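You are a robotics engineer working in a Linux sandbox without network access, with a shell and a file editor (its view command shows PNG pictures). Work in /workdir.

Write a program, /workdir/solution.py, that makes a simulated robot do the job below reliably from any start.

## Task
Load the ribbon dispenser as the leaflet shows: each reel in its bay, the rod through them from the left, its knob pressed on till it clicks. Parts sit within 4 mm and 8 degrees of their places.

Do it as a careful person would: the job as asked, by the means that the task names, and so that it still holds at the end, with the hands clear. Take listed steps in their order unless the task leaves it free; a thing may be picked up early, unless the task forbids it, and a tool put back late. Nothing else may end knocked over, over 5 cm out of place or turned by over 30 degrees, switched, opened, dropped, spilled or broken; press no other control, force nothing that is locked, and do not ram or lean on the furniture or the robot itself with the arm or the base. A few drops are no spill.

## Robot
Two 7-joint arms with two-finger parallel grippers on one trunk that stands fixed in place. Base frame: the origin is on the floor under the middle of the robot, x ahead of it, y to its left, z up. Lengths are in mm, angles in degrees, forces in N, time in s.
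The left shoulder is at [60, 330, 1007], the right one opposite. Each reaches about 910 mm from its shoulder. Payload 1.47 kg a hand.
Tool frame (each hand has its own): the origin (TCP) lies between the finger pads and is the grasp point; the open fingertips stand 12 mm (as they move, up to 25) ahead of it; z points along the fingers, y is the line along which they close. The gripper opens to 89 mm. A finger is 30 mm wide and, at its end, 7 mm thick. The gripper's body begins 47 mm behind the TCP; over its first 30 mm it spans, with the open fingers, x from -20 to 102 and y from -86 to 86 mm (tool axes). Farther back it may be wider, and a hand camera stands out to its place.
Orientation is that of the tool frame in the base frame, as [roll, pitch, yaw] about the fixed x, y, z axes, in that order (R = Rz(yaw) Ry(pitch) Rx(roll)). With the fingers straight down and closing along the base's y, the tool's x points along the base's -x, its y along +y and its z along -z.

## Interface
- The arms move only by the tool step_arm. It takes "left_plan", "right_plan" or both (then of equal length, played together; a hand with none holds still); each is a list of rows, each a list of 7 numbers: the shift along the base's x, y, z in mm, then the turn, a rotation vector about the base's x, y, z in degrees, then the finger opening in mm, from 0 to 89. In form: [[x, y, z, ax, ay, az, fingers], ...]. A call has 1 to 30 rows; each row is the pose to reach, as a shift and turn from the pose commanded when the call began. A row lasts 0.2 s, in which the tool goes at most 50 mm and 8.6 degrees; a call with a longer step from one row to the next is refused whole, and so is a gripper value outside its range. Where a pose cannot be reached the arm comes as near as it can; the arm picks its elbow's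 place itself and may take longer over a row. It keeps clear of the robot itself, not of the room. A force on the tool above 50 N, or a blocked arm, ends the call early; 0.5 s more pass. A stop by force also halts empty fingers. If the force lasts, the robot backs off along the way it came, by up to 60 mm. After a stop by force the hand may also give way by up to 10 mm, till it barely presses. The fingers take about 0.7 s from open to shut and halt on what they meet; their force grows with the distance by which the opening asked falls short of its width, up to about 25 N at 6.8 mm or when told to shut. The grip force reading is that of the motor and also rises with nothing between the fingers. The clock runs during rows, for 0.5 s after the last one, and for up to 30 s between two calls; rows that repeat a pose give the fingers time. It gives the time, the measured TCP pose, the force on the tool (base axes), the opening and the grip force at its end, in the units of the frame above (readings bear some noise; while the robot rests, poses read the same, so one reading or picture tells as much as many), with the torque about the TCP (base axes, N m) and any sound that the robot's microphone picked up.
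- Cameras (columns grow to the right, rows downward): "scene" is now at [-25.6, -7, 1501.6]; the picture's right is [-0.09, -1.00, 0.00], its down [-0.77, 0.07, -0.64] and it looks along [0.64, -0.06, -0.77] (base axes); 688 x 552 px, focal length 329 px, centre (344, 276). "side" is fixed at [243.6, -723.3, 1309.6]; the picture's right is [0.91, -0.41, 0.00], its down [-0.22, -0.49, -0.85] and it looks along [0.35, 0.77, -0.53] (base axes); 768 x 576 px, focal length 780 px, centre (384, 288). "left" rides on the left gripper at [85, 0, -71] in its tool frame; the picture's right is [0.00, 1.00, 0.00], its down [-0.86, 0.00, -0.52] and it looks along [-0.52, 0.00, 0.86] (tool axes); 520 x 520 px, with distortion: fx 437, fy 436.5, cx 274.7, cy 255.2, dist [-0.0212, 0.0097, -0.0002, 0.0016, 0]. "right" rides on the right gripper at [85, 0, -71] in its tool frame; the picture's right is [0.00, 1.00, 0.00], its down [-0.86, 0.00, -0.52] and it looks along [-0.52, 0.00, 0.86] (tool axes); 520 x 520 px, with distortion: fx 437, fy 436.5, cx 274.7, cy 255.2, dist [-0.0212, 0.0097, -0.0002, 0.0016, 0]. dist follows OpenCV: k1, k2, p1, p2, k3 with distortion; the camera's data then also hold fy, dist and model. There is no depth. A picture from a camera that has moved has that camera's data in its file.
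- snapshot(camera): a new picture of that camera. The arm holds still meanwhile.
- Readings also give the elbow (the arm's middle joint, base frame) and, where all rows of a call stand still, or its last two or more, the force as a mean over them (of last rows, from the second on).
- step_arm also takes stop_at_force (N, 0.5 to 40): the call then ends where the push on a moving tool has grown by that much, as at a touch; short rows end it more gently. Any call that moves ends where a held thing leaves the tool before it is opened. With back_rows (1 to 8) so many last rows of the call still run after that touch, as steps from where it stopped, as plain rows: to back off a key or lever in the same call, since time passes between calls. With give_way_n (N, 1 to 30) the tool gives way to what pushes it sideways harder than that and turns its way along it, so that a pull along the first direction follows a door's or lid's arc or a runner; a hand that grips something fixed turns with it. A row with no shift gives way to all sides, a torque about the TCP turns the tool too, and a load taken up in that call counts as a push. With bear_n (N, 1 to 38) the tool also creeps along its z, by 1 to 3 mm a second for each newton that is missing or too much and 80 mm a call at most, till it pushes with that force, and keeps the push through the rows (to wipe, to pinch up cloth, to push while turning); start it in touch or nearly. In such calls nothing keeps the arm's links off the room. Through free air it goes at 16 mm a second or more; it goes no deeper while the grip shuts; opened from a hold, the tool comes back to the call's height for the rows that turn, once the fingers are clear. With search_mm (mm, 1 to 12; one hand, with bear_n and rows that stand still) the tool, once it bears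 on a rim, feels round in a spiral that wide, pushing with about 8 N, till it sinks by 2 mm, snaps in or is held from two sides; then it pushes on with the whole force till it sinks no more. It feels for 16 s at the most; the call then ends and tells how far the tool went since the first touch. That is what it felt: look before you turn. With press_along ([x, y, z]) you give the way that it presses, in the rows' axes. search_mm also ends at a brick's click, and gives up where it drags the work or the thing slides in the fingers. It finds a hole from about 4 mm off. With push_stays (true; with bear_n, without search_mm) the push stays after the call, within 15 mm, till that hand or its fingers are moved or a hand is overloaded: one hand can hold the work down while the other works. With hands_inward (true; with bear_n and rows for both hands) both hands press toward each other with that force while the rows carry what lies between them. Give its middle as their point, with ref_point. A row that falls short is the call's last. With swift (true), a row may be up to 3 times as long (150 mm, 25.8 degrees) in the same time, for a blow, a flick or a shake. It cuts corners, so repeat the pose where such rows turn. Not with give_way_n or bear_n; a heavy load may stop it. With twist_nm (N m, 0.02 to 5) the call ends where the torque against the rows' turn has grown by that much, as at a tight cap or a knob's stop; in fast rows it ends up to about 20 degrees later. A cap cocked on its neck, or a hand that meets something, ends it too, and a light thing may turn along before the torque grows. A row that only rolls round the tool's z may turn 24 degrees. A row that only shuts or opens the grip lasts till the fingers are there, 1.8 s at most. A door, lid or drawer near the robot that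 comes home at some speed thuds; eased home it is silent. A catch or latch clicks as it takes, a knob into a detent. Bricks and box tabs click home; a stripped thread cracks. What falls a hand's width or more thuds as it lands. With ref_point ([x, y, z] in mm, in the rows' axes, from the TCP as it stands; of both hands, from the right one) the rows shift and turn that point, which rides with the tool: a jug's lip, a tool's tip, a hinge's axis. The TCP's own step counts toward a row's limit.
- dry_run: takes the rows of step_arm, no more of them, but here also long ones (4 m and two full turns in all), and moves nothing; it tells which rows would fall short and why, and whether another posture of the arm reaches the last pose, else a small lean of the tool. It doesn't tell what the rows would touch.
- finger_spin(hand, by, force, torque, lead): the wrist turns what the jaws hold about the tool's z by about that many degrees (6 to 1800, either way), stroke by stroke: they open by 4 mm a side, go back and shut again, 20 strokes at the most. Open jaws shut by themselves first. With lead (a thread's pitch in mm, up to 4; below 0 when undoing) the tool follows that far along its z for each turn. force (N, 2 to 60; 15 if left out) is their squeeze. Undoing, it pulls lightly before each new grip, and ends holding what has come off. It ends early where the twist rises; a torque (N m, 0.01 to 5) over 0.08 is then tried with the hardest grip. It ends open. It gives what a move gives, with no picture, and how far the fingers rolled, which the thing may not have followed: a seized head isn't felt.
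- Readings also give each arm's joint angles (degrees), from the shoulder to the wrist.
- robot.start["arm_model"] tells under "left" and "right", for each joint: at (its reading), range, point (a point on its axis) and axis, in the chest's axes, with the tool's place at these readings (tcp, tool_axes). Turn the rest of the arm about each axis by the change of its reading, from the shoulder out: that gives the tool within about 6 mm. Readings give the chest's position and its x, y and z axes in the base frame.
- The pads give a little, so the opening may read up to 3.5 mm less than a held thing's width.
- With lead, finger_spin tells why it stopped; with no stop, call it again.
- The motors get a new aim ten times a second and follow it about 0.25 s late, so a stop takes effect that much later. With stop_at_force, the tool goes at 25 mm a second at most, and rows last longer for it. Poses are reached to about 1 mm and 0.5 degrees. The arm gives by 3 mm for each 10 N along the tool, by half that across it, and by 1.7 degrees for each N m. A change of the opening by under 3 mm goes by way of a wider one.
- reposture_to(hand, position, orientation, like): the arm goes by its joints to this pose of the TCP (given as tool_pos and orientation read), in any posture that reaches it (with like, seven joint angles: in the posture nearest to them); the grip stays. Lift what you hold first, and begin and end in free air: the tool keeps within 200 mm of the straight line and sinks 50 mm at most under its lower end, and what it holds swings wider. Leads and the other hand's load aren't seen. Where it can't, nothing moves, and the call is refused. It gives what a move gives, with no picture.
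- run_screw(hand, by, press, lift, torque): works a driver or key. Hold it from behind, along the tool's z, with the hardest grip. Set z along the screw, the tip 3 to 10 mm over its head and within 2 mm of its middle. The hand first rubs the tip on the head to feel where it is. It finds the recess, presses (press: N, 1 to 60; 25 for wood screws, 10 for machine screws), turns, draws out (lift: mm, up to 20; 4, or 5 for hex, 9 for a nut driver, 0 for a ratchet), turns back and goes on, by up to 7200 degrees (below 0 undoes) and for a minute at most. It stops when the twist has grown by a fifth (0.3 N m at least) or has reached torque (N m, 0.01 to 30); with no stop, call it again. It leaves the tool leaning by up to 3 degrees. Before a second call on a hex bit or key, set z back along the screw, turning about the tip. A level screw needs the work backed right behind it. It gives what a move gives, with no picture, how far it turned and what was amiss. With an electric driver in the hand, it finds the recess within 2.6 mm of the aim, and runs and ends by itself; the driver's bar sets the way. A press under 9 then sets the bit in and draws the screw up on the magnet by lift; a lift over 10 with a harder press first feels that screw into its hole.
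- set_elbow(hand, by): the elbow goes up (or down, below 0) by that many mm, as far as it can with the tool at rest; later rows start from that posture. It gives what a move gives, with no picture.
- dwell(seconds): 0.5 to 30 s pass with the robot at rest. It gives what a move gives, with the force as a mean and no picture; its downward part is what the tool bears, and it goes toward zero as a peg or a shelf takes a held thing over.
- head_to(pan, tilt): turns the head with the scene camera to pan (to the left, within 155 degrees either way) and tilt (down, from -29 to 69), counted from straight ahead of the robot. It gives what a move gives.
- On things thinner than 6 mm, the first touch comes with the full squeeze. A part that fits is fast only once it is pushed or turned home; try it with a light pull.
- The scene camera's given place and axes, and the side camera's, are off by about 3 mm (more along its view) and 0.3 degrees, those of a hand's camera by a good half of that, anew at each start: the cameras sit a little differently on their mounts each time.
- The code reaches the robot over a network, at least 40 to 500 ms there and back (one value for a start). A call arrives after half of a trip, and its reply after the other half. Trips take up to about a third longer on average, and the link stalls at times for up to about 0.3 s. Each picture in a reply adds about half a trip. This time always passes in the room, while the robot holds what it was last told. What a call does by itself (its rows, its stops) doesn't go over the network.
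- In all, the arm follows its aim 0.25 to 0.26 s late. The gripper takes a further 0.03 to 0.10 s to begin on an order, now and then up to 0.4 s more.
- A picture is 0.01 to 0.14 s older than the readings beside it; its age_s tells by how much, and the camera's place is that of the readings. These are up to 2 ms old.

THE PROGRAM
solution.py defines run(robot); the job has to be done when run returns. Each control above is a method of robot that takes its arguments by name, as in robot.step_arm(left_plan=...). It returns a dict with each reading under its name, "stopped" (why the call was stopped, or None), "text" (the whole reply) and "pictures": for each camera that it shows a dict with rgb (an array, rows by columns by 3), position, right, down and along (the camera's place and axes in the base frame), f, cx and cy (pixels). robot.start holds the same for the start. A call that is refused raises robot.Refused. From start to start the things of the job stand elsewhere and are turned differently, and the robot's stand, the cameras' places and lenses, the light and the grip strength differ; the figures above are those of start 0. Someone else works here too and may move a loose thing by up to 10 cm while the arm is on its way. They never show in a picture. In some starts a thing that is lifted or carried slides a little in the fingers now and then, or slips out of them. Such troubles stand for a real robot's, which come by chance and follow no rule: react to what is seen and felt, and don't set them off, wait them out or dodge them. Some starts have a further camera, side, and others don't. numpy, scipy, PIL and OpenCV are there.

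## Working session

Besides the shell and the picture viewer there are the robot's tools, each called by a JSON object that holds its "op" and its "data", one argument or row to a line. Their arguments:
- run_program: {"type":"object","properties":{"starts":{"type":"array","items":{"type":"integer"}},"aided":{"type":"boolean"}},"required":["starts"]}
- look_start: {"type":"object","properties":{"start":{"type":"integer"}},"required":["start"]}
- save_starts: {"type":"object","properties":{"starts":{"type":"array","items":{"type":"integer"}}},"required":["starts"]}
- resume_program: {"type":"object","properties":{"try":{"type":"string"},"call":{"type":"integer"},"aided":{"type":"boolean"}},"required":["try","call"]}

Start 0 reads:
time_s: 0.0
left_tool_pos: [453.8, 90.7, 1051.7]
left_orientation: [-180.0, 0.0, -180.0]
left_ft_force: [0.1, -0.4, -0.3]
left_moment: [0.03, -0.04, -0.01]
left_finger_gap: 89.0
left_gripper_force: 0.1
left_joint angles: [28.8, -3.7, 2.4, 107.1, 0.2, 76.5, -148.8]
left_elbow: [90.5, 314.0, 1301.6]
right_tool_pos: [385.8, -254.9, 1085.8]
right_orientation: [180.0, 0.0, -179.9]
right_ft_force: [-0.4, -0.3, -0.4]
right_moment: [0.01, -0.04, 0.0]
right_finger_gap: 88.5
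right_gripper_force: 0.1
right_joint angles: [74.8, -42.4, -41.1, 122.0, -26.3, 92.2, -139.1]
right_elbow: [50.5, -499.2, 1250.8]
chest position: [0.1, -0.1, 1007.1]
chest axes: [[1.0, 0.0004, 0.0], [-0.0004, 1.0, 0.0], [0.0, 0.0, 1.0]]
head pan, tilt: [-5.3, 50.4]
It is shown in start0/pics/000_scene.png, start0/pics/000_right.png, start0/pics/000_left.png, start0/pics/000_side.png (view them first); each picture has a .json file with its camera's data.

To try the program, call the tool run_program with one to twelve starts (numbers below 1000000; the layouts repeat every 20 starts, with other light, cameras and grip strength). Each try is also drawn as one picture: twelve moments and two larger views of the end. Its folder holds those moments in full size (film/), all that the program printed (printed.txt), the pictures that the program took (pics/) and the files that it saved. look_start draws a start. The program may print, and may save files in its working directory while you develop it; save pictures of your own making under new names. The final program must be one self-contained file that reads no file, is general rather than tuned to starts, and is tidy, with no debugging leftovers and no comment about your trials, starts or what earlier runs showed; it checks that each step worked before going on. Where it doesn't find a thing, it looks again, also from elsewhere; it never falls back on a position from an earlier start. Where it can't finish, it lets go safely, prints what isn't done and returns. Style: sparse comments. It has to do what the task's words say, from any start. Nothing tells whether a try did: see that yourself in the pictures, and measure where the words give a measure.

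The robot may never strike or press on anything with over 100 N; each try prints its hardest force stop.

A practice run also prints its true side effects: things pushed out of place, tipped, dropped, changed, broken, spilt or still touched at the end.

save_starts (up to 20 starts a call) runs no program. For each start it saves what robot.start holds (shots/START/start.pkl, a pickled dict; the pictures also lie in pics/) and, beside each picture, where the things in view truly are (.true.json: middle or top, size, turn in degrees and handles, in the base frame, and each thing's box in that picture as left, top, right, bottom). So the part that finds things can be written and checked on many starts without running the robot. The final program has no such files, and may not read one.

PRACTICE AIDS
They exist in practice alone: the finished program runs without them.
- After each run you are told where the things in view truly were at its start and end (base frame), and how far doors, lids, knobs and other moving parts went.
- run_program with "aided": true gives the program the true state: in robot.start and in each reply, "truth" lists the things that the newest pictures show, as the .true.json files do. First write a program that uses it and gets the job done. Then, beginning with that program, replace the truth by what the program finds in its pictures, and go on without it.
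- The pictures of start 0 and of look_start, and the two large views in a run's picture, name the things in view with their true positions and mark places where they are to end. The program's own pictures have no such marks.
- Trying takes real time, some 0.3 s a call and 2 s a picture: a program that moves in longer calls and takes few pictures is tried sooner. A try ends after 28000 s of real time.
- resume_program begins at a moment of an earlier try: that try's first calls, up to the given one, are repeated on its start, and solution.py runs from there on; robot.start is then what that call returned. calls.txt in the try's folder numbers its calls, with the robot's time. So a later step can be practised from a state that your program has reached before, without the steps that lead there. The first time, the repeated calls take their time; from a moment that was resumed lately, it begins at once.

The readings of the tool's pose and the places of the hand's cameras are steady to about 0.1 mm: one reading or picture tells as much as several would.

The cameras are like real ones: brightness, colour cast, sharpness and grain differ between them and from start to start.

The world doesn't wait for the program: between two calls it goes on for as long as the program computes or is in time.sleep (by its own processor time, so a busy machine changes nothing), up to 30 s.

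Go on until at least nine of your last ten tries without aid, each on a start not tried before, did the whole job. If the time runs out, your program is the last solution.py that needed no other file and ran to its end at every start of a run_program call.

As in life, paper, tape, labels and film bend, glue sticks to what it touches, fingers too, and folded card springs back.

```bash
cd /workdir; ls -laR . | head -50; cat start0/pics/*.json; nproc; free -g
```

```text
.:
total 16
drwxr-xr-x  4 agent agent 4096 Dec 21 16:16 .
drwxr-xr-x 22 root  root  4096 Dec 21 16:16 ..
drwxr-xr-x  2 agent agent 4096 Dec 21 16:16 pics
drwxr-xr-x  3 agent agent 4096 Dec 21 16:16 start0

./pics:
total 8
drwxr-xr-x 2 agent agent 4096 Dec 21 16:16 .
drwxr-xr-x 4 agent agent 4096 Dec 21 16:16 ..

./start0:
total 12
drwxr-xr-x 3 agent agent 4096 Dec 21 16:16 .
drwxr-xr-x 4 agent agent 4096 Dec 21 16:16 ..
drwxr-xr-x 2 agent agent 4096 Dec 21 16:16 pics

./start0/pics:
total 1740
drwxr-xr-x 2 agent agent   4096 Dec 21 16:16 .
drwxr-xr-x 3 agent agent   4096 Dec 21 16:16 ..
-rw-r--r-- 1 agent agent    269 Jan  1  1970 000_left.json
-rw-r--r-- 1 agent agent 305940 Jan  1  1970 000_left.png
-rw-r--r-- 1 agent agent    272 Jan  1  1970 000_right.json
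-rw-r--r-- 1 agent agent 317317 Jan  1  1970 000_right.png
-rw-r--r-- 1 agent agent    195 Jan  1  1970 000_scene.json
-rw-r--r-- 1 agent agent 489010 Jan  1  1970 000_scene.png
-rw-r--r-- 1 agent agent    197 Jan  1  1970 000_side.json
-rw-r--r-- 1 agent agent 637076 Jan  1  1970 000_side.png
{"position": [369.0, 89.7, 1123.0], "right": [-0.0014, 1.0, -0.0], "down": [0.8557, 0.0012, 0.5174], "along": [0.5174, 0.0006, -0.8557], "f": 437.0, "cx": 274.7, "cy": 255.2, "fy": 436.5, "dist": [-0.0212, 0.0097, -0.0002, 0.0016, 0], "model": "radial", "age_s": 0.024}{"position": [300.4, -254.4, 1155.9], "right": [-0.0013, 1.0, 0.0005], "down": [0.8555, 0.0009, 0.5179], "along": [0.5179, 0.0011, -0.8555], "f": 437.0, "cx": 274.7, "cy": 255.2, "fy": 436.5, "dist": [-0.0212, 0.0097, -0.0002, 0.0016, 0], "model": "radial", "age_s": 0.04}{"position": [-25.6, -7.0, 1501.6], "right": [-0.0919, -0.9958, 0.0], "down": [-0.7668, 0.0707, -0.638], "along": [0.6353, -0.0586, -0.7701], "f": 328.6, "cx": 344.0, "cy": 276.0, "age_s": 0.028}{"position": [243.6, -723.3, 1309.6], "right": [0.9127, -0.4087, 0.0], "down": [-0.2181, -0.4871, -0.8457], "along": [0.3456, 0.7718, -0.5337], "f": 780.1, "cx": 384.0, "cy": 288.0, "age_s": 0.027}2
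               total        used        free      shared  buff/cache   available
Mem:               3           0           3           0           0           3
Swap:              0           0           0
```

View /workdir/start0/pics/000_scene.png

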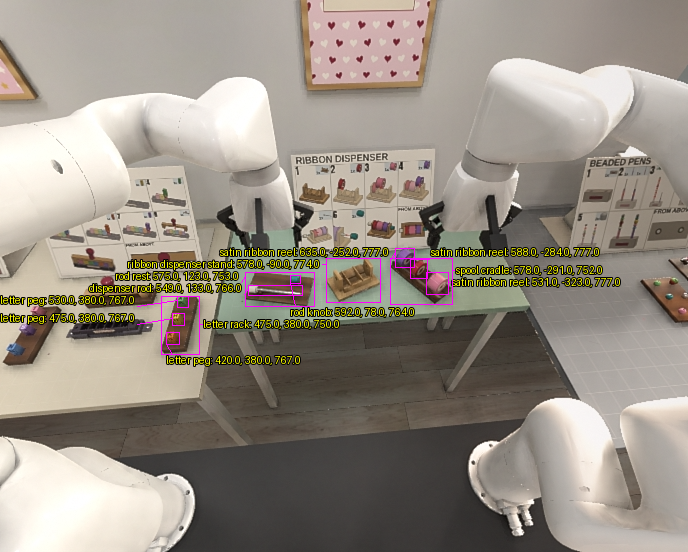

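View /workdir/start0/pics/000_right.png

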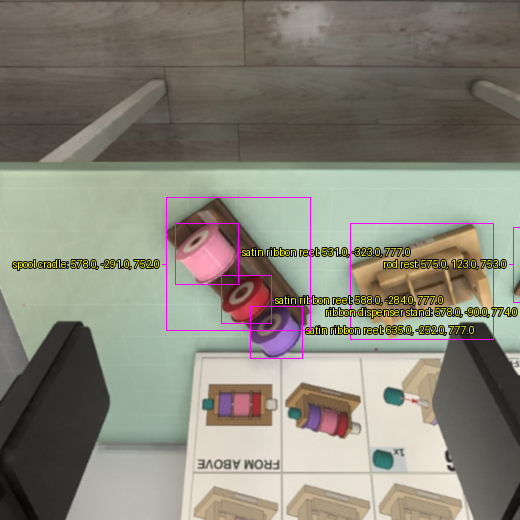

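View /workdir/start0/pics/000_left.png

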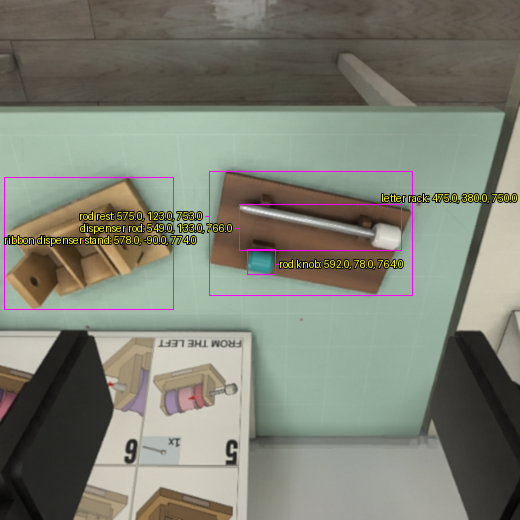

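View /workdir/start0/pics/000_side.png

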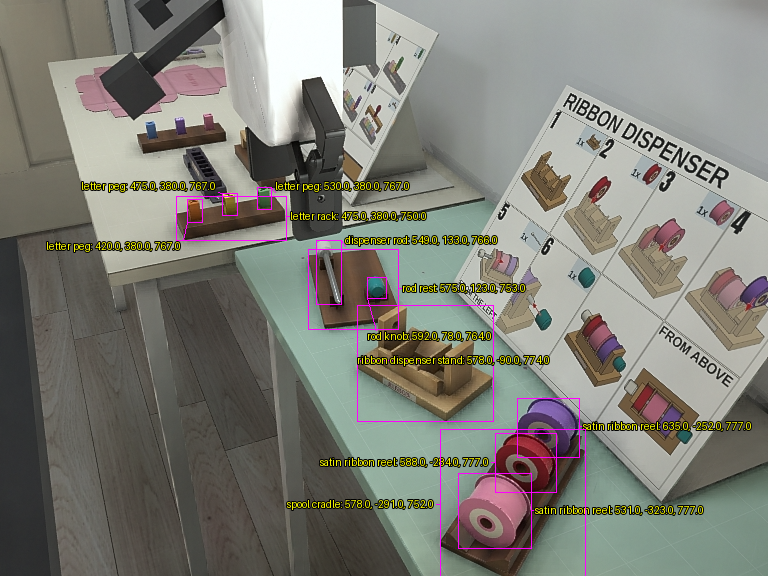

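{"op": "save_starts", "data": {
  "starts": [0,1,2,3,4,5,6,7,8,9,10,11,12,13,14,15,16,17,18,19]
}}

```text
shots/0: start.pkl, pics/000_scene.true.json, pics/000_right.true.json, pics/000_left.true.json, pics/000_side.true.json
shots/1: start.pkl, pics/000_scene.true.json, pics/000_right.true.json, pics/000_left.true.json, pics/000_side.true.json
shots/2: start.pkl, pics/000_scene.true.json, pics/000_right.true.json, pics/000_left.true.json, pics/000_side.true.json
shots/3: start.pkl, pics/000_scene.true.json, pics/000_right.true.json, pics/000_left.true.json, pics/000_side.true.json
shots/4: start.pkl, pics/000_scene.true.json, pics/000_right.true.json, pics/000_left.true.json, pics/000_side.true.json
shots/5: start.pkl, pics/000_scene.true.json, pics/000_right.true.json, pics/000_left.true.json, pics/000_side.true.json
shots/6: start.pkl, pics/000_scene.true.json, pics/000_right.true.json, pics/000_left.true.json, pics/000_side.true.json
shots/7: start.pkl, pics/000_scene.true.json, pics/000_right.true.json, pics/000_left.true.json, pics/000_side.true.json
shots/8: start.pkl, pics/000_scene.true.json, pics/000_right.true.json, pics/000_left.true.json, pics/000_side.true.json
shots/9: start.pkl, pics/000_scene.true.json, pics/000_right.true.json, pics/000_left.true.json, pics/000_side.true.json
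shots/10: start.pkl, pics/000_scene.true.json, pics/000_right.true.json, pics/000_left.true.json, pics/000_side.true.json
shots/11: start.pkl, pics/000_scene.true.json, pics/000_right.true.json, pics/000_left.true.json, pics/000_side.true.json
shots/12: start.pkl, pics/000_scene.true.json, pics/000_right.true.json, pics/000_left.true.json, pics/000_side.true.json
shots/13: start.pkl, pics/000_scene.true.json, pics/000_right.true.json, pics/000_left.true.json, pics/000_side.true.json
shots/14: start.pkl, pics/000_scene.true.json, pics/000_right.true.json, pics/000_left.true.json, pics/000_side.true.json
shots/15: start.pkl, pics/000_scene.true.json, pics/000_right.true.json, pics/000_left.true.json, pics/000_side.true.json
shots/16: start.pkl, pics/000_scene.true.json, pics/000_right.true.json, pics/000_left.true.json, pics/000_side.true.json
shots/17: start.pkl, pics/000_scene.true.json, pics/000_right.true.json, pics/000_left.true.json, pics/000_side.true.json
shots/18: start.pkl, pics/000_scene.true.json, pics/000_right.true.json, pics/000_left.true.json, pics/000_side.true.json
shots/19: start.pkl, pics/000_scene.true.json, pics/000_right.true.json, pics/000_left.true.json, pics/000_side.true.json
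```

```bash
cd /workdir; ls shots/0 shots/0/pics; cat shots/0/pics/000_scene.true.json; echo; python3 -c "
import pickle,pprint
s=pickle.load(open('shots/0/start.pkl','rb'))
for k,v in s.items():
    if k=='pictures':
        for c,p in v.items(): print(c,{a:(b if a!='rgb' else b.shape) for a,b in p.items()})
    else: print(k,v)
import cv2,scipy,numpy,sys; print(cv2.__version__,scipy.__version__,numpy.__version__,sys.version)
"; pip list 2>/dev/null
```

```text
shots/0:
pics
start.pkl

shots/0/pics:
000_left.json
000_left.png
000_left.true.json
000_right.json
000_right.png
000_right.true.json
000_scene.json
000_scene.png
000_scene.true.json
000_side.json
000_side.png
000_side.true.json
{"time_s": 0.0, "things": [{"name": "ribbon dispenser stand", "centre": [578.0, -90.0, 774.0], "size": [136.0, 84.0, 68.0], "yaw": -67.0, "tilt": 0, "foot_top_z": [740.0, 808.0], "box": [326, 258, 380, 302]}, {"name": "satin ribbon reel", "centre": [588.0, -284.0, 777.0], "size": [54.0, 54.0, 18.0], "yaw": -146.0, "tilt": 90, "foot_top_z": [750.0, 804.0], "box": [410, 259, 427, 278]}, {"name": "satin ribbon reel", "centre": [531.0, -323.0, 777.0], "size": [54.0, 54.0, 34.0], "yaw": -146.0, "tilt": 90, "foot_top_z": [750.0, 804.0], "box": [426, 272, 448, 294]}, {"name": "satin ribbon reel", "centre": [635.0, -252.0, 777.0], "size": [54.0, 54.0, 26.0], "yaw": -146.0, "tilt": 90, "foot_top_z": [750.0, 804.0], "box": [395, 248, 414, 267]}, {"name": "dispenser rod", "centre": [549.0, 133.0, 766.0], "size": [22.0, 22.0, 150.0], "yaw": -70.0, "tilt": 90, "foot_top_z": [755.0, 777.0], "box": [248, 285, 302, 295]}, {"name": "rod knob", "centre": [592.0, 78.0, 764.0], "size": [22.0, 22.0, 24.0], "yaw": 75.0, "tilt": 90, "foot_top_z": [753.0, 775.0], "box": [290, 275, 300, 283]}, {"name": "rod rest",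 "centre": [575.0, 123.0, 753.0], "size": [180.0, 100.0, 26.0], "yaw": -103.0, "tilt": 0, "foot_top_z": [740.0, 766.0], "box": [245, 272, 314, 306]}, {"name": "spool cradle", "centre": [578.0, -291.0, 752.0], "size": [180.0, 72.0, 24.0], "yaw": 34.0, "tilt": 0, "foot_top_z": [740.0, 764.0], "box": [390, 258, 452, 304]}, {"name": "letter peg", "centre": [475.0, 380.0, 767.0], "size": [16.0, 16.0, 42.0], "yaw": -90.0, "tilt": 0, "foot_top_z": [746.0, 788.0], "box": [172, 313, 184, 325]}, {"name": "letter peg", "centre": [420.0, 380.0, 767.0], "size": [16.0, 16.0, 42.0], "yaw": -90.0, "tilt": 0, "foot_top_z": [746.0, 788.0], "box": [166, 332, 179, 344]}, {"name": "letter peg", "centre": [530.0, 380.0, 767.0], "size": [16.0, 16.0, 42.0], "yaw": -90.0, "tilt": 0, "foot_top_z": [746.0, 788.0], "box": [177, 296, 188, 307]}, {"name": "letter rack", "centre": [475.0, 380.0, 750.0], "size": [56.0, 160.0, 20.0], "yaw": -90.0, "tilt": 0, "foot_top_z": [740.0, 760.0], "box": [161, 296, 199, 354]}]}
stopped None
text time_s: 0.0
left_tool_pos: [453.8, 90.7, 1051.7]
left_orientation: [-180.0, 0.0, -180.0]
left_ft_force: [0.1, -0.4, -0.3]
left_moment: [0.03, -0.04, -0.01]
left_finger_gap: 89.0
left_gripper_force: 0.1
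left_joint angles: [28.8, -3.7, 2.4, 107.1, 0.2, 76.5, -148.8]
left_elbow: [90.5, 314.0, 1301.6]
right_tool_pos: [385.8, -254.9, 1085.8]
right_orientation: [180.0, 0.0, -179.9]
right_ft_force: [-0.4, -0.3, -0.4]
right_moment: [0.01, -0.04, 0.0]
right_finger_gap: 88.5
right_gripper_force: 0.1
right_joint angles: [74.8, -42.4, -41.1, 122.0, -26.3, 92.2, -139.1]
right_elbow: [50.5, -499.2, 1250.8]
chest position: [0.1, -0.1, 1007.1]
chest axes: [[1.0, 0.0004, 0.0], [-0.0004, 1.0, 0.0], [0.0, 0.0, 1.0]]
head pan, tilt: [-5.3, 50.4]
time_s 0.0
left_tool_pos [453.8, 90.7, 1051.7]
left_orientation [-180.0, 0.0, -180.0]
left_ft_force [0.1, -0.4, -0.3]
left_moment [0.03, -0.04, -0.01]
left_finger_gap 89.0
left_gripper_force 0.1
left_joint angles [28.8, -3.7, 2.4, 107.1, 0.2, 76.5, -148.8]
left_elbow [90.5, 314.0, 1301.6]
right_tool_pos [385.8, -254.9, 1085.8]
right_orientation [180.0, 0.0, -179.9]
right_ft_force [-0.4, -0.3, -0.4]
right_moment [0.01, -0.04, 0.0]
right_finger_gap 88.5
right_gripper_force 0.1
right_joint angles [74.8, -42.4, -41.1, 122.0, -26.3, 92.2, -139.1]
right_elbow [50.5, -499.2, 1250.8]
chest position [0.1, -0.1, 1007.1]
chest axes [[1.0, 0.0004, 0.0], [-0.0004, 1.0, 0.0], [0.0, 0.0, 1.0]]
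head pan, tilt [-5.3, 50.4]
scene {'position': array([ -25.6,   -7. , 1501.6]), 'right': array([-0.0919, -0.9958,  0.    ]), 'down': array([-0.7668,  0.0707, -0.638 ]), 'along': array([ 0.6353, -0.0586, -0.7701]), 'f': 328.6, 'cx': 344.0, 'cy': 276.0, 'age_s': 0.028, 'rgb': (552, 688, 3)}
right {'position': array([ 300.4, -254.4, 1155.9]), 'right': array([-1.3e-03,  1.0e+00,  5.0e-04]), 'down': array([0.8555, 0.0009, 0.5179]), 'along': array([ 0.5179,  0.0011, -0.8555]), 'f': 437.0, 'cx': 274.7, 'cy': 255.2, 'fy': 436.5, 'dist': array([-0.0212,  0.0097, -0.0002,  0.0016,  0.    ]), 'model': 'radial', 'age_s': 0.04, 'rgb': (520, 520, 3)}
left {'position': array([ 369. ,   89.7, 1123. ]), 'right': array([-0.0014,  1.    , -0.    ]), 'down': array([0.8557, 0.0012, 0.5174]), 'along': array([ 5.174e-01,  6.000e-04, -8.557e-01]), 'f': 437.0, 'cx': 274.7, 'cy': 255.2, 'fy': 436.5, 'dist': array([-0.0212,  0.0097, -0.0002,  0.0016,  0.    ]), 'model': 'radial', 'age_s': 0.024, 'rgb': (520, 520, 3)}
side {'position': array([ 243.6, -723.3, 1309.6]), 'right': array([ 0.9127, -0.4087,  0.    ]), 'down': array([-0.2181, -0.4871, -0.8457]), 'along': array([ 0.3456,  0.7718, -0.5337]), 'f': 780.1, 'cx': 384.0, 'cy': 288.0, 'age_s': 0.027, 'rgb': (576, 768, 3)}
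arm_model {'left': {'at': [28.8, -3.65, 2.41, 107.11, 0.15, 76.55, -148.81], 'range': [[-175.0, 175.0], [-116.0, 118.0], [-175.0, 175.0], [-3.0, 181.0], [-175.0, 175.0], [-95.0, 178.0], [-175.0, 175.0]], 'point': [[60.0, 330.0, 0.0], [60.0, 330.0, 0.0], [43.6, 339.0, 292.4], [88.4, 311.8, 295.7], [388.8, 130.0, 291.4], [388.8, 130.0, 291.4], [453.8, 90.7, 194.4]], 'axis': [[0.0, 0.0, -1.0], [0.4817, 0.8763, 0.0], [0.0558, -0.0307, -0.998], [0.518, 0.8554, 0.0027], [-0.8322, 0.5032, 0.2327], [0.5175, 0.8557, 0.0001], [0.0, -0.0001, 1.0]], 'slides': [False, False, False, False, False, False, False], 'tcp': [453.8, 90.7, 44.6], 'tool_axes': [[-1.0, -0.0005, 0.0], [-0.0005, 1.0, 0.0001], [0.0, 0.0001, -1.0]]}, 'right': {'at': [74.82, -42.37, -41.11, 122.05, -26.33, 92.18, -139.12], 'range': [[-175.0, 175.0], [-116.0, 118.0], [-175.0, 175.0], [-3.0, 181.0], [-175.0, 175.0], [-95.0, 178.0], [-175.0, 175.0]], 'point': [[60.0, -330.0, 0.0], [60.0, -330.0, 0.0], [8.3, -520.6, 216.5], [49.3, -501.4, 243.1], [328.4, -305.0, 325.7], [328.4, -305.0, 325.7], [385.8, -255.2, 228.7]], 'axis': [[0.0, 0.0, 1.0], [-0.9651, 0.2619, 0.0], [-0.1765, -0.6504, 0.7388], [-0.5999, 0.6661, 0.4431], [0.7551, 0.6545, 0.0384], [-0.655, 0.7556, -0.0001], [0.0004, 0.0002, -1.0]], 'slides': [False, False, False, False, False, False, False], 'tcp': [385.9, -255.1, 78.9], 'tool_axes': [[-1.0, -0.0006, -0.0004], [-0.0006, 1.0, 0.0002], [0.0004, 0.0002, -1.0]]}}
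4.12.0 1.16.1 2.3.5 3.13.15 (main, Aug  5 2026, 12:25:43) [GCC 15.3.0]
```

```bash
cd /workdir; cat > tab.py <<'E'
import json,pickle,glob,sys
for s in range(20):
    st=pickle.load(open(f'shots/{s}/start.pkl','rb'))
    T={}
    for f in glob.glob(f'shots/{s}/pics/*.true.json'):
        for t in json.load(open(f))['things']:
            T[(t['name'],tuple(t['centre']))]=t
    print('START',s,list(st['pictures']),st['left_tool_pos'],st['right_tool_pos'],st['chest position'],st['head pan, tilt'])
    for k in sorted(T):
        t=T[k]
        if any(w in t['name'] for w in ['ribbon','rod','cradle','reel']):
            print('   ',t['name'],t['centre'],t['size'],t['yaw'],t['tilt'],t['foot_top_z'])
    print('    other',sorted({k[0] for k in T if not any(w in k[0] for w in ['ribbon','rod','cradle','reel'])}))
E
python3 tab.py
```

```text
START 0 ['scene', 'right', 'left', 'side'] [453.8, 90.7, 1051.7] [385.8, -254.9, 1085.8] [0.1, -0.1, 1007.1] [-5.3, 50.4]
    dispenser rod [549.0, 133.0, 766.0] [22.0, 22.0, 150.0] -70.0 90 [755.0, 777.0]
    ribbon dispenser stand [578.0, -90.0, 774.0] [136.0, 84.0, 68.0] -67.0 0 [740.0, 808.0]
    rod knob [592.0, 78.0, 764.0] [22.0, 22.0, 24.0] 75.0 90 [753.0, 775.0]
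    rod rest [575.0, 123.0, 753.0] [180.0, 100.0, 26.0] -103.0 0 [740.0, 766.0]
    satin ribbon reel [531.0, -323.0, 777.0] [54.0, 54.0, 34.0] -146.0 90 [750.0, 804.0]
    satin ribbon reel [588.0, -284.0, 777.0] [54.0, 54.0, 18.0] -146.0 90 [750.0, 804.0]
    satin ribbon reel [635.0, -252.0, 777.0] [54.0, 54.0, 26.0] -146.0 90 [750.0, 804.0]
    spool cradle [578.0, -291.0, 752.0] [180.0, 72.0, 24.0] 34.0 0 [740.0, 764.0]
    other ['letter peg', 'letter rack']
START 1 ['scene', 'right', 'left', 'side'] [432.4, 165.2, 1028.0] [431.9, -166.9, 1075.3] [-0.2, 0.1, 1007.0] [-1.4, 51.4]
    dispenser rod [476.0, 249.0, 766.0] [22.0, 22.0, 150.0] -60.0 90 [755.0, 777.0]
    ribbon dispenser stand [538.0, 12.0, 774.0] [136.0, 84.0, 68.0] 77.0 0 [740.0, 808.0]
    rod knob [528.0, 202.0, 764.0] [22.0, 22.0, 24.0] 85.0 90 [753.0, 775.0]
    rod rest [504.0, 244.0, 753.0] [180.0, 100.0, 26.0] -93.0 0 [740.0, 766.0]
    satin ribbon reel [468.0, -303.0, 777.0] [54.0, 54.0, 34.0] -169.0 90 [750.0, 804.0]
    satin ribbon reel [536.0, -290.0, 777.0] [54.0, 54.0, 18.0] -169.0 90 [750.0, 804.0]
    satin ribbon reel [592.0, -279.0, 777.0] [54.0, 54.0, 26.0] -169.0 90 [750.0, 804.0]
    spool cradle [524.0, -292.0, 752.0] [180.0, 72.0, 24.0] 11.0 0 [740.0, 764.0]
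    other ['leaflet', 'letter peg', 'letter rack']
START 2 ['scene', 'right', 'left', 'side'] [463.7, 231.0, 992.4] [354.6, -601.3, 1039.7] [-0.1, -0.1, 1007.0] [1.2, 40.2]
    dispenser rod [555.0, 210.0, 766.0] [22.0, 22.0, 150.0] -67.0 90 [755.0, 777.0]
    ribbon dispenser stand [617.0, 5.0, 774.0] [136.0, 84.0, 68.0] -74.0 0 [740.0, 808.0]
    rod knob [600.0, 156.0, 764.0] [22.0, 22.0, 24.0] 78.0 90 [753.0, 775.0]
    rod rest [582.0, 201.0, 753.0] [180.0, 100.0, 26.0] -100.0 0 [740.0, 766.0]
    satin ribbon reel [533.0, -239.0, 777.0] [54.0, 54.0, 34.0] 157.0 90 [750.0, 804.0]
    satin ribbon reel [596.0, -266.0, 777.0] [54.0, 54.0, 18.0] 157.0 90 [750.0, 804.0]
    satin ribbon reel [648.0, -289.0, 777.0] [54.0, 54.0, 26.0] 157.0 90 [750.0, 804.0]
    other ['letter peg', 'letter rack']
START 3 ['scene', 'right', 'left', 'side'] [328.4, 627.1, 1016.5] [424.0, -185.7, 1056.2] [-0.3, 0.2, 1007.1] [-2.3, 35.6]
    dispenser rod [667.0, 273.0, 766.0] [22.0, 22.0, 150.0] -35.0 90 [755.0, 777.0]
    ribbon dispenser stand [702.0, 37.0, 774.0] [136.0, 84.0, 68.0] 73.0 0 [740.0, 808.0]
    rod knob [734.0, 252.0, 764.0] [22.0, 22.0, 24.0] 110.0 90 [753.0, 775.0]
    satin ribbon reel [610.0, -148.0, 777.0] [54.0, 54.0, 34.0] -180.0 90 [750.0, 804.0]
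    satin ribbon reel [679.0, -148.0, 777.0] [54.0, 54.0, 18.0] -180.0 90 [750.0, 804.0]
    satin ribbon reel [736.0, -148.0, 777.0] [54.0, 54.0, 26.0] -180.0 90 [750.0, 804.0]
    spool cradle [667.0, -148.0, 752.0] [180.0, 72.0, 24.0] 0.0 0 [740.0, 764.0]
    other ['handle rest', 'letter peg', 'letter rack', 'peg holder', 'stamp handle']
START 4 ['scene', 'right', 'left', 'side'] [428.7, 174.5, 1069.9] [338.9, -617.7, 1015.5] [0.1, -0.1, 1007.0] [-9.5, 55.2]
    dispenser rod [622.0, 261.0, 766.0] [22.0, 22.0, 150.0] -67.0 90 [755.0, 777.0]
    ribbon dispenser stand [637.0, -80.0, 774.0] [136.0, 84.0, 68.0] -31.0 0 [740.0, 808.0]
    rod knob [668.0, 208.0, 764.0] [22.0, 22.0, 24.0] 77.0 90 [753.0, 775.0]
    rod rest [649.0, 253.0, 753.0] [180.0, 100.0, 26.0] -100.0 0 [740.0, 766.0]
    satin ribbon reel [563.0, -261.0, 777.0] [54.0, 54.0, 34.0] 176.0 90 [750.0, 804.0]
    satin ribbon reel [632.0, -266.0, 777.0] [54.0, 54.0, 18.0] 176.0 90 [750.0, 804.0]
    satin ribbon reel [689.0, -269.0, 777.0] [54.0, 54.0, 26.0] 176.0 90 [750.0, 804.0]
    other ['letter peg']
START 5 ['scene', 'right', 'left', 'side'] [449.2, 111.4, 990.8] [290.8, -657.3, 1055.7] [0.1, -0.0, 1006.9] [3.1, 45.9]
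    dispenser rod [593.0, 96.0, 766.0] [22.0, 22.0, 150.0] -46.0 90 [755.0, 777.0]
    ribbon dispenser stand [628.0, -166.0, 774.0] [136.0, 84.0, 68.0] -122.0 0 [740.0, 808.0]
    rod knob [655.0, 63.0, 764.0] [22.0, 22.0, 24.0] 99.0 90 [753.0, 775.0]
    rod rest [621.0, 98.0, 753.0] [180.0, 100.0, 26.0] -78.0 0 [740.0, 766.0]
    satin ribbon reel [583.0, -305.0, 777.0] [54.0, 54.0, 34.0] -180.0 90 [750.0, 804.0]
    satin ribbon reel [652.0, -305.0, 777.0] [54.0, 54.0, 18.0] -180.0 90 [750.0, 804.0]
    satin ribbon reel [709.0, -305.0, 777.0] [54.0, 54.0, 26.0] -180.0 90 [750.0, 804.0]
    other ['letter peg', 'letter rack']
START 6 ['scene', 'right', 'left', 'side'] [440.4, 142.6, 1025.5] [343.2, -613.3, 1087.7] [-0.1, -0.1, 1006.8] [12.6, 52.2]
    dispenser rod [601.0, 211.0, 766.0] [22.0, 22.0, 150.0] -73.0 90 [755.0, 777.0]
    ribbon dispenser stand [639.0, -53.0, 774.0] [136.0, 84.0, 68.0] 54.0 0 [740.0, 808.0]
    rod knob [641.0, 153.0, 764.0] [22.0, 22.0, 24.0] 72.0 90 [753.0, 775.0]
    rod rest [627.0, 200.0, 753.0] [180.0, 100.0, 26.0] -106.0 0 [740.0, 766.0]
    satin ribbon reel [569.0, -224.0, 777.0] [54.0, 54.0, 34.0] -169.0 90 [750.0, 804.0]
    satin ribbon reel [636.0, -210.0, 777.0] [54.0, 54.0, 18.0] -169.0 90 [750.0, 804.0]
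    satin ribbon reel [692.0, -199.0, 777.0] [54.0, 54.0, 26.0] -169.0 90 [750.0, 804.0]
    other ['letter peg', 'letter rack']
START 7 ['scene', 'right', 'left', 'side'] [438.9, 146.7, 1037.3] [399.5, -233.7, 1034.9] [-0.0, 0.1, 1007.1] [-5.6, 47.1]
    dispenser rod [488.0, 196.0, 766.0] [22.0, 22.0, 150.0] -73.0 90 [755.0, 777.0]
    ribbon dispenser stand [550.0, -21.0, 774.0] [136.0, 84.0, 68.0] -172.0 0 [740.0, 808.0]
    rod knob [528.0, 138.0, 764.0] [22.0, 22.0, 24.0] 71.0 90 [753.0, 775.0]
    rod rest [514.0, 184.0, 753.0] [180.0, 100.0, 26.0] -106.0 0 [740.0, 766.0]
    satin ribbon reel [481.0, -321.0, 777.0] [54.0, 54.0, 34.0] -179.0 90 [750.0, 804.0]
    satin ribbon reel [550.0, -319.0, 777.0] [54.0, 54.0, 18.0] -179.0 90 [750.0, 804.0]
    satin ribbon reel [607.0, -318.0, 777.0] [54.0, 54.0, 26.0] -179.0 90 [750.0, 804.0]
    spool cradle [538.0, -320.0, 752.0] [180.0, 72.0, 24.0] 1.0 0 [740.0, 764.0]
    other ['leaflet', 'letter peg', 'letter rack']
START 8 ['scene', 'right', 'left', 'side'] [425.2, 183.0, 1056.0] [339.5, -617.1, 1006.8] [0.1, -0.1, 1007.0] [-7.8, 53.1]
    dispenser rod [602.0, 211.0, 766.0] [22.0, 22.0, 150.0] -70.0 90 [755.0, 777.0]
    ribbon dispenser stand [612.0, -64.0, 774.0] [136.0, 84.0, 68.0] 166.0 0 [740.0, 808.0]
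    rod knob [645.0, 156.0, 764.0] [22.0, 22.0, 24.0] 75.0 90 [753.0, 775.0]
    rod rest [628.0, 202.0, 753.0] [180.0, 100.0, 26.0] -102.0 0 [740.0, 766.0]
    satin ribbon reel [628.0, -235.0, 777.0] [54.0, 54.0, 34.0] 174.0 90 [750.0, 804.0]
    satin ribbon reel [697.0, -242.0, 777.0] [54.0, 54.0, 18.0] 174.0 90 [750.0, 804.0]
    satin ribbon reel [754.0, -248.0, 777.0] [54.0, 54.0, 26.0] 174.0 90 [750.0, 804.0]
    other ['letter peg', 'letter rack']
START 9 ['scene', 'right', 'left', 'side'] [441.6, 138.3, 1021.8] [428.9, -173.6, 1037.8] [0.0, -0.2, 1007.0] [3.6, 51.5]
    dispenser rod [577.0, 221.0, 766.0] [22.0, 22.0, 150.0] -55.0 90 [755.0, 777.0]
    ribbon dispenser stand [596.0, -70.0, 774.0] [136.0, 84.0, 68.0] -5.0 0 [740.0, 808.0]
    rod knob [633.0, 178.0, 764.0] [22.0, 22.0, 24.0] 89.0 90 [753.0, 775.0]
    rod rest [606.0, 218.0, 753.0] [180.0, 100.0, 26.0] -88.0 0 [740.0, 766.0]
    satin ribbon reel [531.0, -248.0, 777.0] [54.0, 54.0, 34.0] -176.0 90 [750.0, 804.0]
    satin ribbon reel [600.0, -243.0, 777.0] [54.0, 54.0, 18.0] -176.0 90 [750.0, 804.0]
    satin ribbon reel [657.0, -239.0, 777.0] [54.0, 54.0, 26.0] -176.0 90 [750.0, 804.0]
    spool cradle [588.0, -244.0, 752.0] [180.0, 72.0, 24.0] 4.0 0 [740.0, 764.0]
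    other ['leaflet', 'letter peg', 'letter rack']
START 10 ['scene', 'right', 'left', 'side'] [377.4, 573.9, 1075.5] [325.8, -629.1, 1003.4] [-0.1, -0.0, 1007.0] [0.3, 36.1]
    dispenser rod [663.0, 158.0, 766.0] [22.0, 22.0, 150.0] -47.0 90 [755.0, 777.0]
    ribbon dispenser stand [695.0, -80.0, 774.0] [136.0, 84.0, 68.0] 13.0 0 [740.0, 808.0]
    rod knob [724.0, 124.0, 764.0] [22.0, 22.0, 24.0] 98.0 90 [753.0, 775.0]
    satin ribbon reel [631.0, -287.0, 777.0] [54.0, 54.0, 34.0] -172.0 90 [750.0, 804.0]
    satin ribbon reel [699.0, -277.0, 777.0] [54.0, 54.0, 18.0] -172.0 90 [750.0, 804.0]
    satin ribbon reel [756.0, -270.0, 777.0] [54.0, 54.0, 26.0] -172.0 90 [750.0, 804.0]
    other ['letter peg', 'letter rack', 'peg holder', 'stamp handle']
START 11 ['scene', 'right', 'left', 'side'] [381.1, 90.2, 1088.0] [292.6, -656.2, 1072.8] [0.1, -0.1, 1007.0] [-6.5, 52.4]
    dispenser rod [558.0, 178.0, 766.0] [22.0, 22.0, 150.0] -56.0 90 [755.0, 777.0]
    ribbon dispenser stand [575.0, -163.0, 774.0] [136.0, 84.0, 68.0] -32.0 0 [740.0, 808.0]
    rod knob [613.0, 134.0, 764.0] [22.0, 22.0, 24.0] 89.0 90 [753.0, 775.0]
    rod rest [586.0, 175.0, 753.0] [180.0, 100.0, 26.0] -89.0 0 [740.0, 766.0]
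    satin ribbon reel [516.0, -338.0, 777.0] [54.0, 54.0, 34.0] 175.0 90 [750.0, 804.0]
    satin ribbon reel [585.0, -344.0, 777.0] [54.0, 54.0, 18.0] 175.0 90 [750.0, 804.0]
    satin ribbon reel [642.0, -349.0, 777.0] [54.0, 54.0, 26.0] 175.0 90 [750.0, 804.0]
    other []
START 12 ['scene', 'right', 'left', 'side'] [375.7, 110.8, 1078.9] [550.4, -325.0, 1034.4] [0.3, 0.0, 1007.0] [-3.1, 52.1]
    dispenser rod [634.0, 132.0, 766.0] [22.0, 22.0, 150.0] -44.0 90 [755.0, 777.0]
    ribbon dispenser stand [585.0, -148.0, 774.0] [136.0, 84.0, 68.0] -56.0 0 [740.0, 808.0]
    rod knob [697.0, 101.0, 764.0] [22.0, 22.0, 24.0] 101.0 90 [753.0, 775.0]
    rod rest [662.0, 135.0, 753.0] [180.0, 100.0, 26.0] -76.0 0 [740.0, 766.0]
    satin ribbon reel [580.0, -342.0, 777.0] [54.0, 54.0, 34.0] 156.0 90 [750.0, 804.0]
    satin ribbon reel [643.0, -370.0, 777.0] [54.0, 54.0, 18.0] 156.0 90 [750.0, 804.0]
    satin ribbon reel [696.0, -393.0, 777.0] [54.0, 54.0, 26.0] 156.0 90 [750.0, 804.0]
    spool cradle [632.0, -365.0, 752.0] [180.0, 72.0, 24.0] -24.0 0 [740.0, 764.0]
    other ['leaflet', 'letter peg']
START 13 ['scene', 'right', 'left', 'side'] [469.6, 644.0, 996.2] [400.8, -231.5, 1073.8] [0.0, 0.0, 1007.0] [-2.2, 51.5]
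    dispenser rod [603.0, 193.0, 766.0] [22.0, 22.0, 150.0] -66.0 90 [755.0, 777.0]
    ribbon dispenser stand [621.0, -88.0, 774.0] [136.0, 84.0, 68.0] -155.0 0 [740.0, 808.0]
    rod knob [650.0, 140.0, 764.0] [22.0, 22.0, 24.0] 79.0 90 [753.0, 775.0]
    satin ribbon reel [577.0, -282.0, 777.0] [54.0, 54.0, 34.0] -173.0 90 [750.0, 804.0]
    satin ribbon reel [645.0, -273.0, 777.0] [54.0, 54.0, 18.0] -173.0 90 [750.0, 804.0]
    satin ribbon reel [702.0, -266.0, 777.0] [54.0, 54.0, 26.0] -173.0 90 [750.0, 804.0]
    other ['handle rest', 'letter peg', 'letter rack', 'peg holder', 'stamp handle']
START 14 ['scene', 'right', 'left', 'side'] [384.7, 74.3, 1064.3] [318.1, -636.3, 1056.1] [-0.2, -0.1, 1007.0] [4.1, 54.0]
    dispenser rod [613.0, 206.0, 766.0] [22.0, 22.0, 150.0] -73.0 90 [755.0, 777.0]
    ribbon dispenser stand [600.0, -90.0, 774.0] [136.0, 84.0, 68.0] 111.0 0 [740.0, 808.0]
    rod knob [653.0, 149.0, 764.0] [22.0, 22.0, 24.0] 72.0 90 [753.0, 775.0]
    rod rest [639.0, 195.0, 753.0] [180.0, 100.0, 26.0] -105.0 0 [740.0, 766.0]
    satin ribbon reel [560.0, -348.0, 777.0] [54.0, 54.0, 34.0] -173.0 90 [750.0, 804.0]
    satin ribbon reel [628.0, -339.0, 777.0] [54.0, 54.0, 18.0] -173.0 90 [750.0, 804.0]
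    satin ribbon reel [685.0, -332.0, 777.0] [54.0, 54.0, 26.0] -173.0 90 [750.0, 804.0]
    other []
START 15 ['scene', 'right', 'left', 'side'] [459.2, 56.4, 1018.1] [390.8, -247.9, 1057.9] [0.0, -0.0, 1006.9] [1.0, 38.9]
    dispenser rod [534.0, 192.0, 766.0] [22.0, 22.0, 150.0] -74.0 90 [755.0, 777.0]
    ribbon dispenser stand [592.0, -157.0, 774.0] [136.0, 84.0, 68.0] 121.0 0 [740.0, 808.0]
    rod knob [572.0, 134.0, 764.0] [22.0, 22.0, 24.0] 70.0 90 [753.0, 775.0]
    rod rest [559.0, 180.0, 753.0] [180.0, 100.0, 26.0] -107.0 0 [740.0, 766.0]
    satin ribbon reel [530.0, -342.0, 777.0] [54.0, 54.0, 34.0] -169.0 90 [750.0, 804.0]
    satin ribbon reel [598.0, -328.0, 777.0] [54.0, 54.0, 18.0] -169.0 90 [750.0, 804.0]
    satin ribbon reel [654.0, -317.0, 777.0] [54.0, 54.0, 26.0] -169.0 90 [750.0, 804.0]
    spool cradle [586.0, -330.0, 752.0] [180.0, 72.0, 24.0] 11.0 0 [740.0, 764.0]
    other ['leaflet', 'letter peg']
START 16 ['scene', 'right', 'left', 'side'] [448.0, 670.2, 1014.1] [344.7, -611.6, 1063.4] [0.0, 0.1, 1006.8] [-6.2, 40.8]
    dispenser rod [658.0, 244.0, 766.0] [22.0, 22.0, 150.0] -61.0 90 [755.0, 777.0]
    ribbon dispenser stand [677.0, -28.0, 774.0] [136.0, 84.0, 68.0] -53.0 0 [740.0, 808.0]
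    rod knob [709.0, 196.0, 764.0] [22.0, 22.0, 24.0] 84.0 90 [753.0, 775.0]
    satin ribbon reel [620.0, -301.0, 777.0] [54.0, 54.0, 34.0] -158.0 90 [750.0, 804.0]
    satin ribbon reel [684.0, -276.0, 777.0] [54.0, 54.0, 18.0] -158.0 90 [750.0, 804.0]
    satin ribbon reel [737.0, -255.0, 777.0] [54.0, 54.0, 26.0] -158.0 90 [750.0, 804.0]
    other ['handle rest', 'letter peg', 'letter rack', 'peg holder', 'stamp handle']
START 17 ['scene', 'right', 'left', 'side'] [444.6, 129.0, 1012.4] [412.3, -210.5, 1039.9] [-0.0, 0.1, 1006.9] [-11.1, 41.0]
    dispenser rod [549.0, 189.0, 766.0] [22.0, 22.0, 150.0] -55.0 90 [755.0, 777.0]
    ribbon dispenser stand [574.0, -118.0, 774.0] [136.0, 84.0, 68.0] -44.0 0 [740.0, 808.0]
    rod knob [604.0, 147.0, 764.0] [22.0, 22.0, 24.0] 90.0 90 [753.0, 775.0]
    rod rest [577.0, 187.0, 753.0] [180.0, 100.0, 26.0] -88.0 0 [740.0, 766.0]
    satin ribbon reel [524.0, -307.0, 777.0] [54.0, 54.0, 34.0] 149.0 90 [750.0, 804.0]
    satin ribbon reel [583.0, -342.0, 777.0] [54.0, 54.0, 18.0] 149.0 90 [750.0, 804.0]
    satin ribbon reel [632.0, -372.0, 777.0] [54.0, 54.0, 26.0] 149.0 90 [750.0, 804.0]
    spool cradle [573.0, -336.0, 752.0] [180.0, 72.0, 24.0] -31.0 0 [740.0, 764.0]
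    other ['leaflet', 'letter peg', 'letter rack']
START 18 ['scene', 'right', 'left', 'side'] [438.8, 147.0, 1062.9] [350.0, -606.3, 1050.3] [0.0, 0.0, 1007.0] [-7.9, 51.3]
    dispenser rod [605.0, 190.0, 766.0] [22.0, 22.0, 150.0] -62.0 90 [755.0, 777.0]
    ribbon dispenser stand [671.0, 1.0, 774.0] [136.0, 84.0, 68.0] -18.0 0 [740.0, 808.0]
    rod knob [655.0, 141.0, 764.0] [22.0, 22.0, 24.0] 83.0 90 [753.0, 775.0]
    rod rest [633.0, 184.0, 753.0] [180.0, 100.0, 26.0] -95.0 0 [740.0, 766.0]
    satin ribbon reel [630.0, -254.0, 777.0] [54.0, 54.0, 34.0] -156.0 90 [750.0, 804.0]
    satin ribbon reel [694.0, -227.0, 777.0] [54.0, 54.0, 18.0] -156.0 90 [750.0, 804.0]
    satin ribbon reel [746.0, -204.0, 777.0] [54.0, 54.0, 26.0] -156.0 90 [750.0, 804.0]
    other []
START 19 ['scene', 'right', 'left', 'side'] [423.9, 186.2, 1010.3] [409.7, -215.3, 1072.9] [-0.1, -0.1, 1007.1] [9.4, 57.6]
    dispenser rod [730.0, 205.0, 766.0] [22.0, 22.0, 150.0] -70.0 90 [755.0, 777.0]
    ribbon dispenser stand [699.0, -42.0, 774.0] [136.0, 84.0, 68.0] -136.0 0 [740.0, 808.0]
    rod knob [772.0, 149.0, 764.0] [22.0, 22.0, 24.0] 74.0 90 [753.0, 775.0]
    rod rest [756.0, 195.0, 753.0] [180.0, 100.0, 26.0] -103.0 0 [740.0, 766.0]
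    satin ribbon reel [681.0, -220.0, 777.0] [54.0, 54.0, 34.0] -180.0 90 [750.0, 804.0]
    satin ribbon reel [750.0, -219.0, 777.0] [54.0, 54.0, 18.0] -180.0 90 [750.0, 804.0]
    satin ribbon reel [807.0, -219.0, 777.0] [54.0, 54.0, 26.0] -180.0 90 [750.0, 804.0]
    other ['letter peg']
```

```bash
cd /workdir; mkdir -p v; python3 -c "
from PIL import Image
for g in range(4):
    im=Image.new('RGB',(688*3,400*2))
    for i in range(5):
        s=g*5+i
        im.paste(Image.open(f'shots/{s}/pics/000_scene.png').crop((0,50,688,450)),(688*(i%3),400*(i//3)))
    im.save(f'v/sc{g}.png')
"
```

```text
(no output)
```

View /workdir/v/sc0.png

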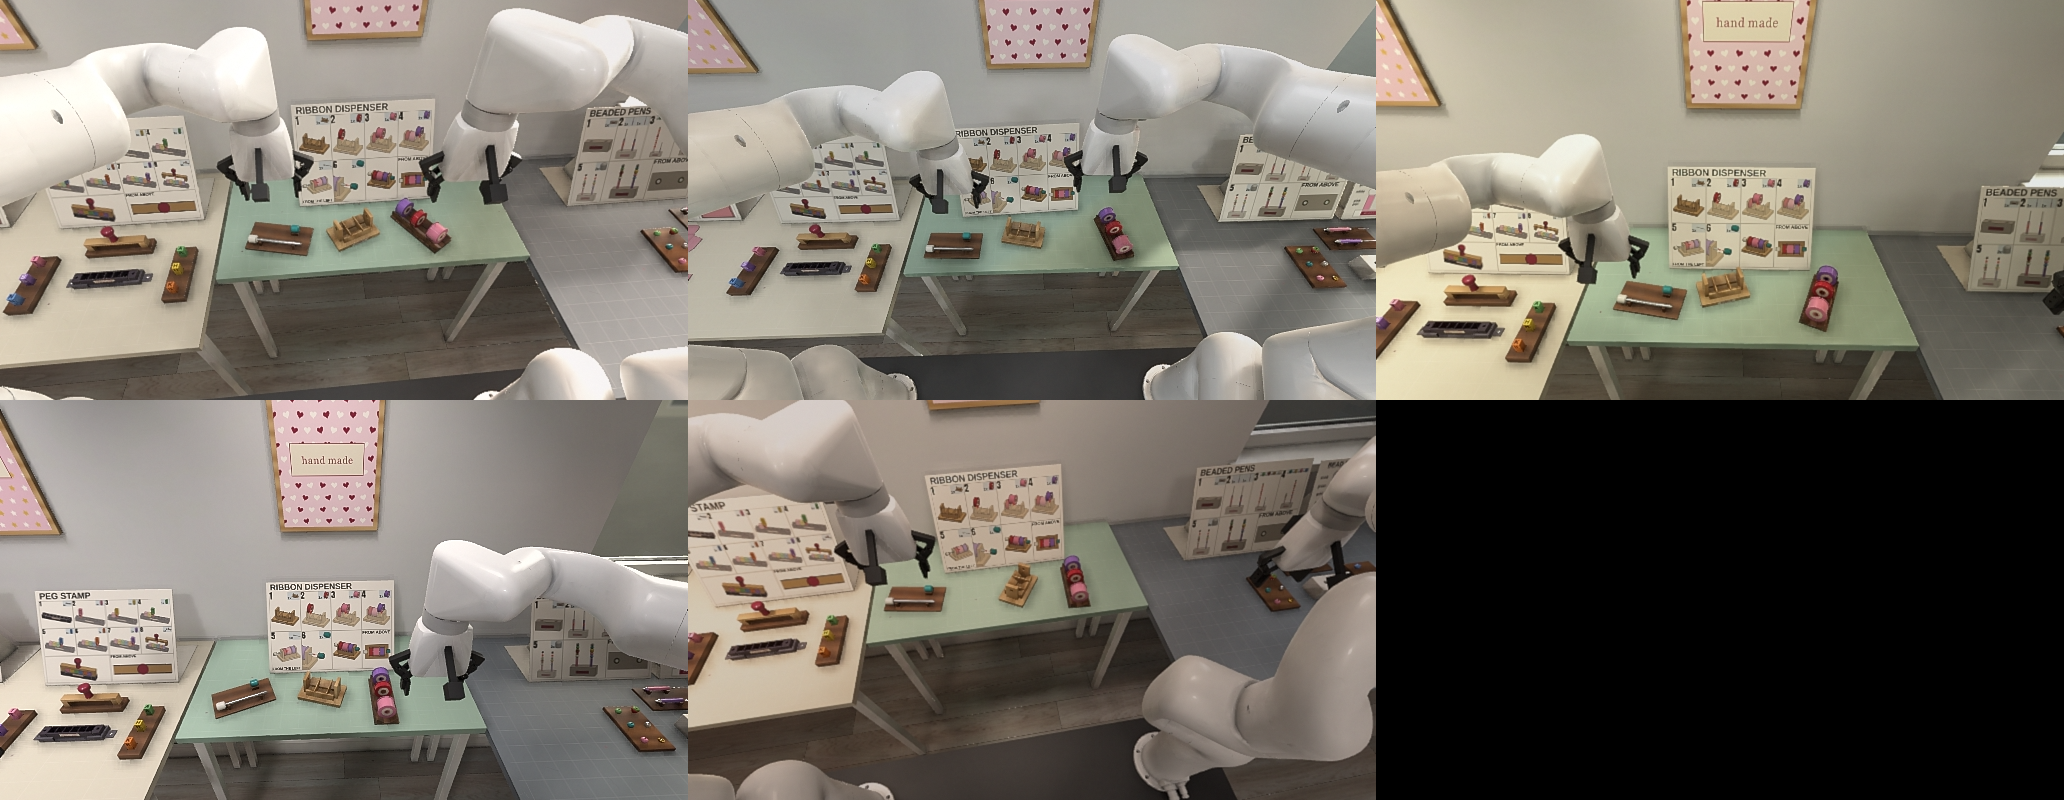

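```bash
cd /workdir; python3 -c "
from PIL import Image
Image.open('shots/0/pics/000_side.png').crop((290,70,768,576)).resize((478*3,506*3),Image.LANCZOS).save('v/a.png')
for g in range(4):
    im=Image.new('RGB',(600*3,500*2))
    for i in range(5):
        s=g*5+i
        im.paste(Image.open(f'shots/{s}/pics/000_side.png').crop((168,76,768,576)),(600*(i%3),500*(i//3)))
    im.save(f'v/si{g}.png')
"
```

```text
(no output)
```

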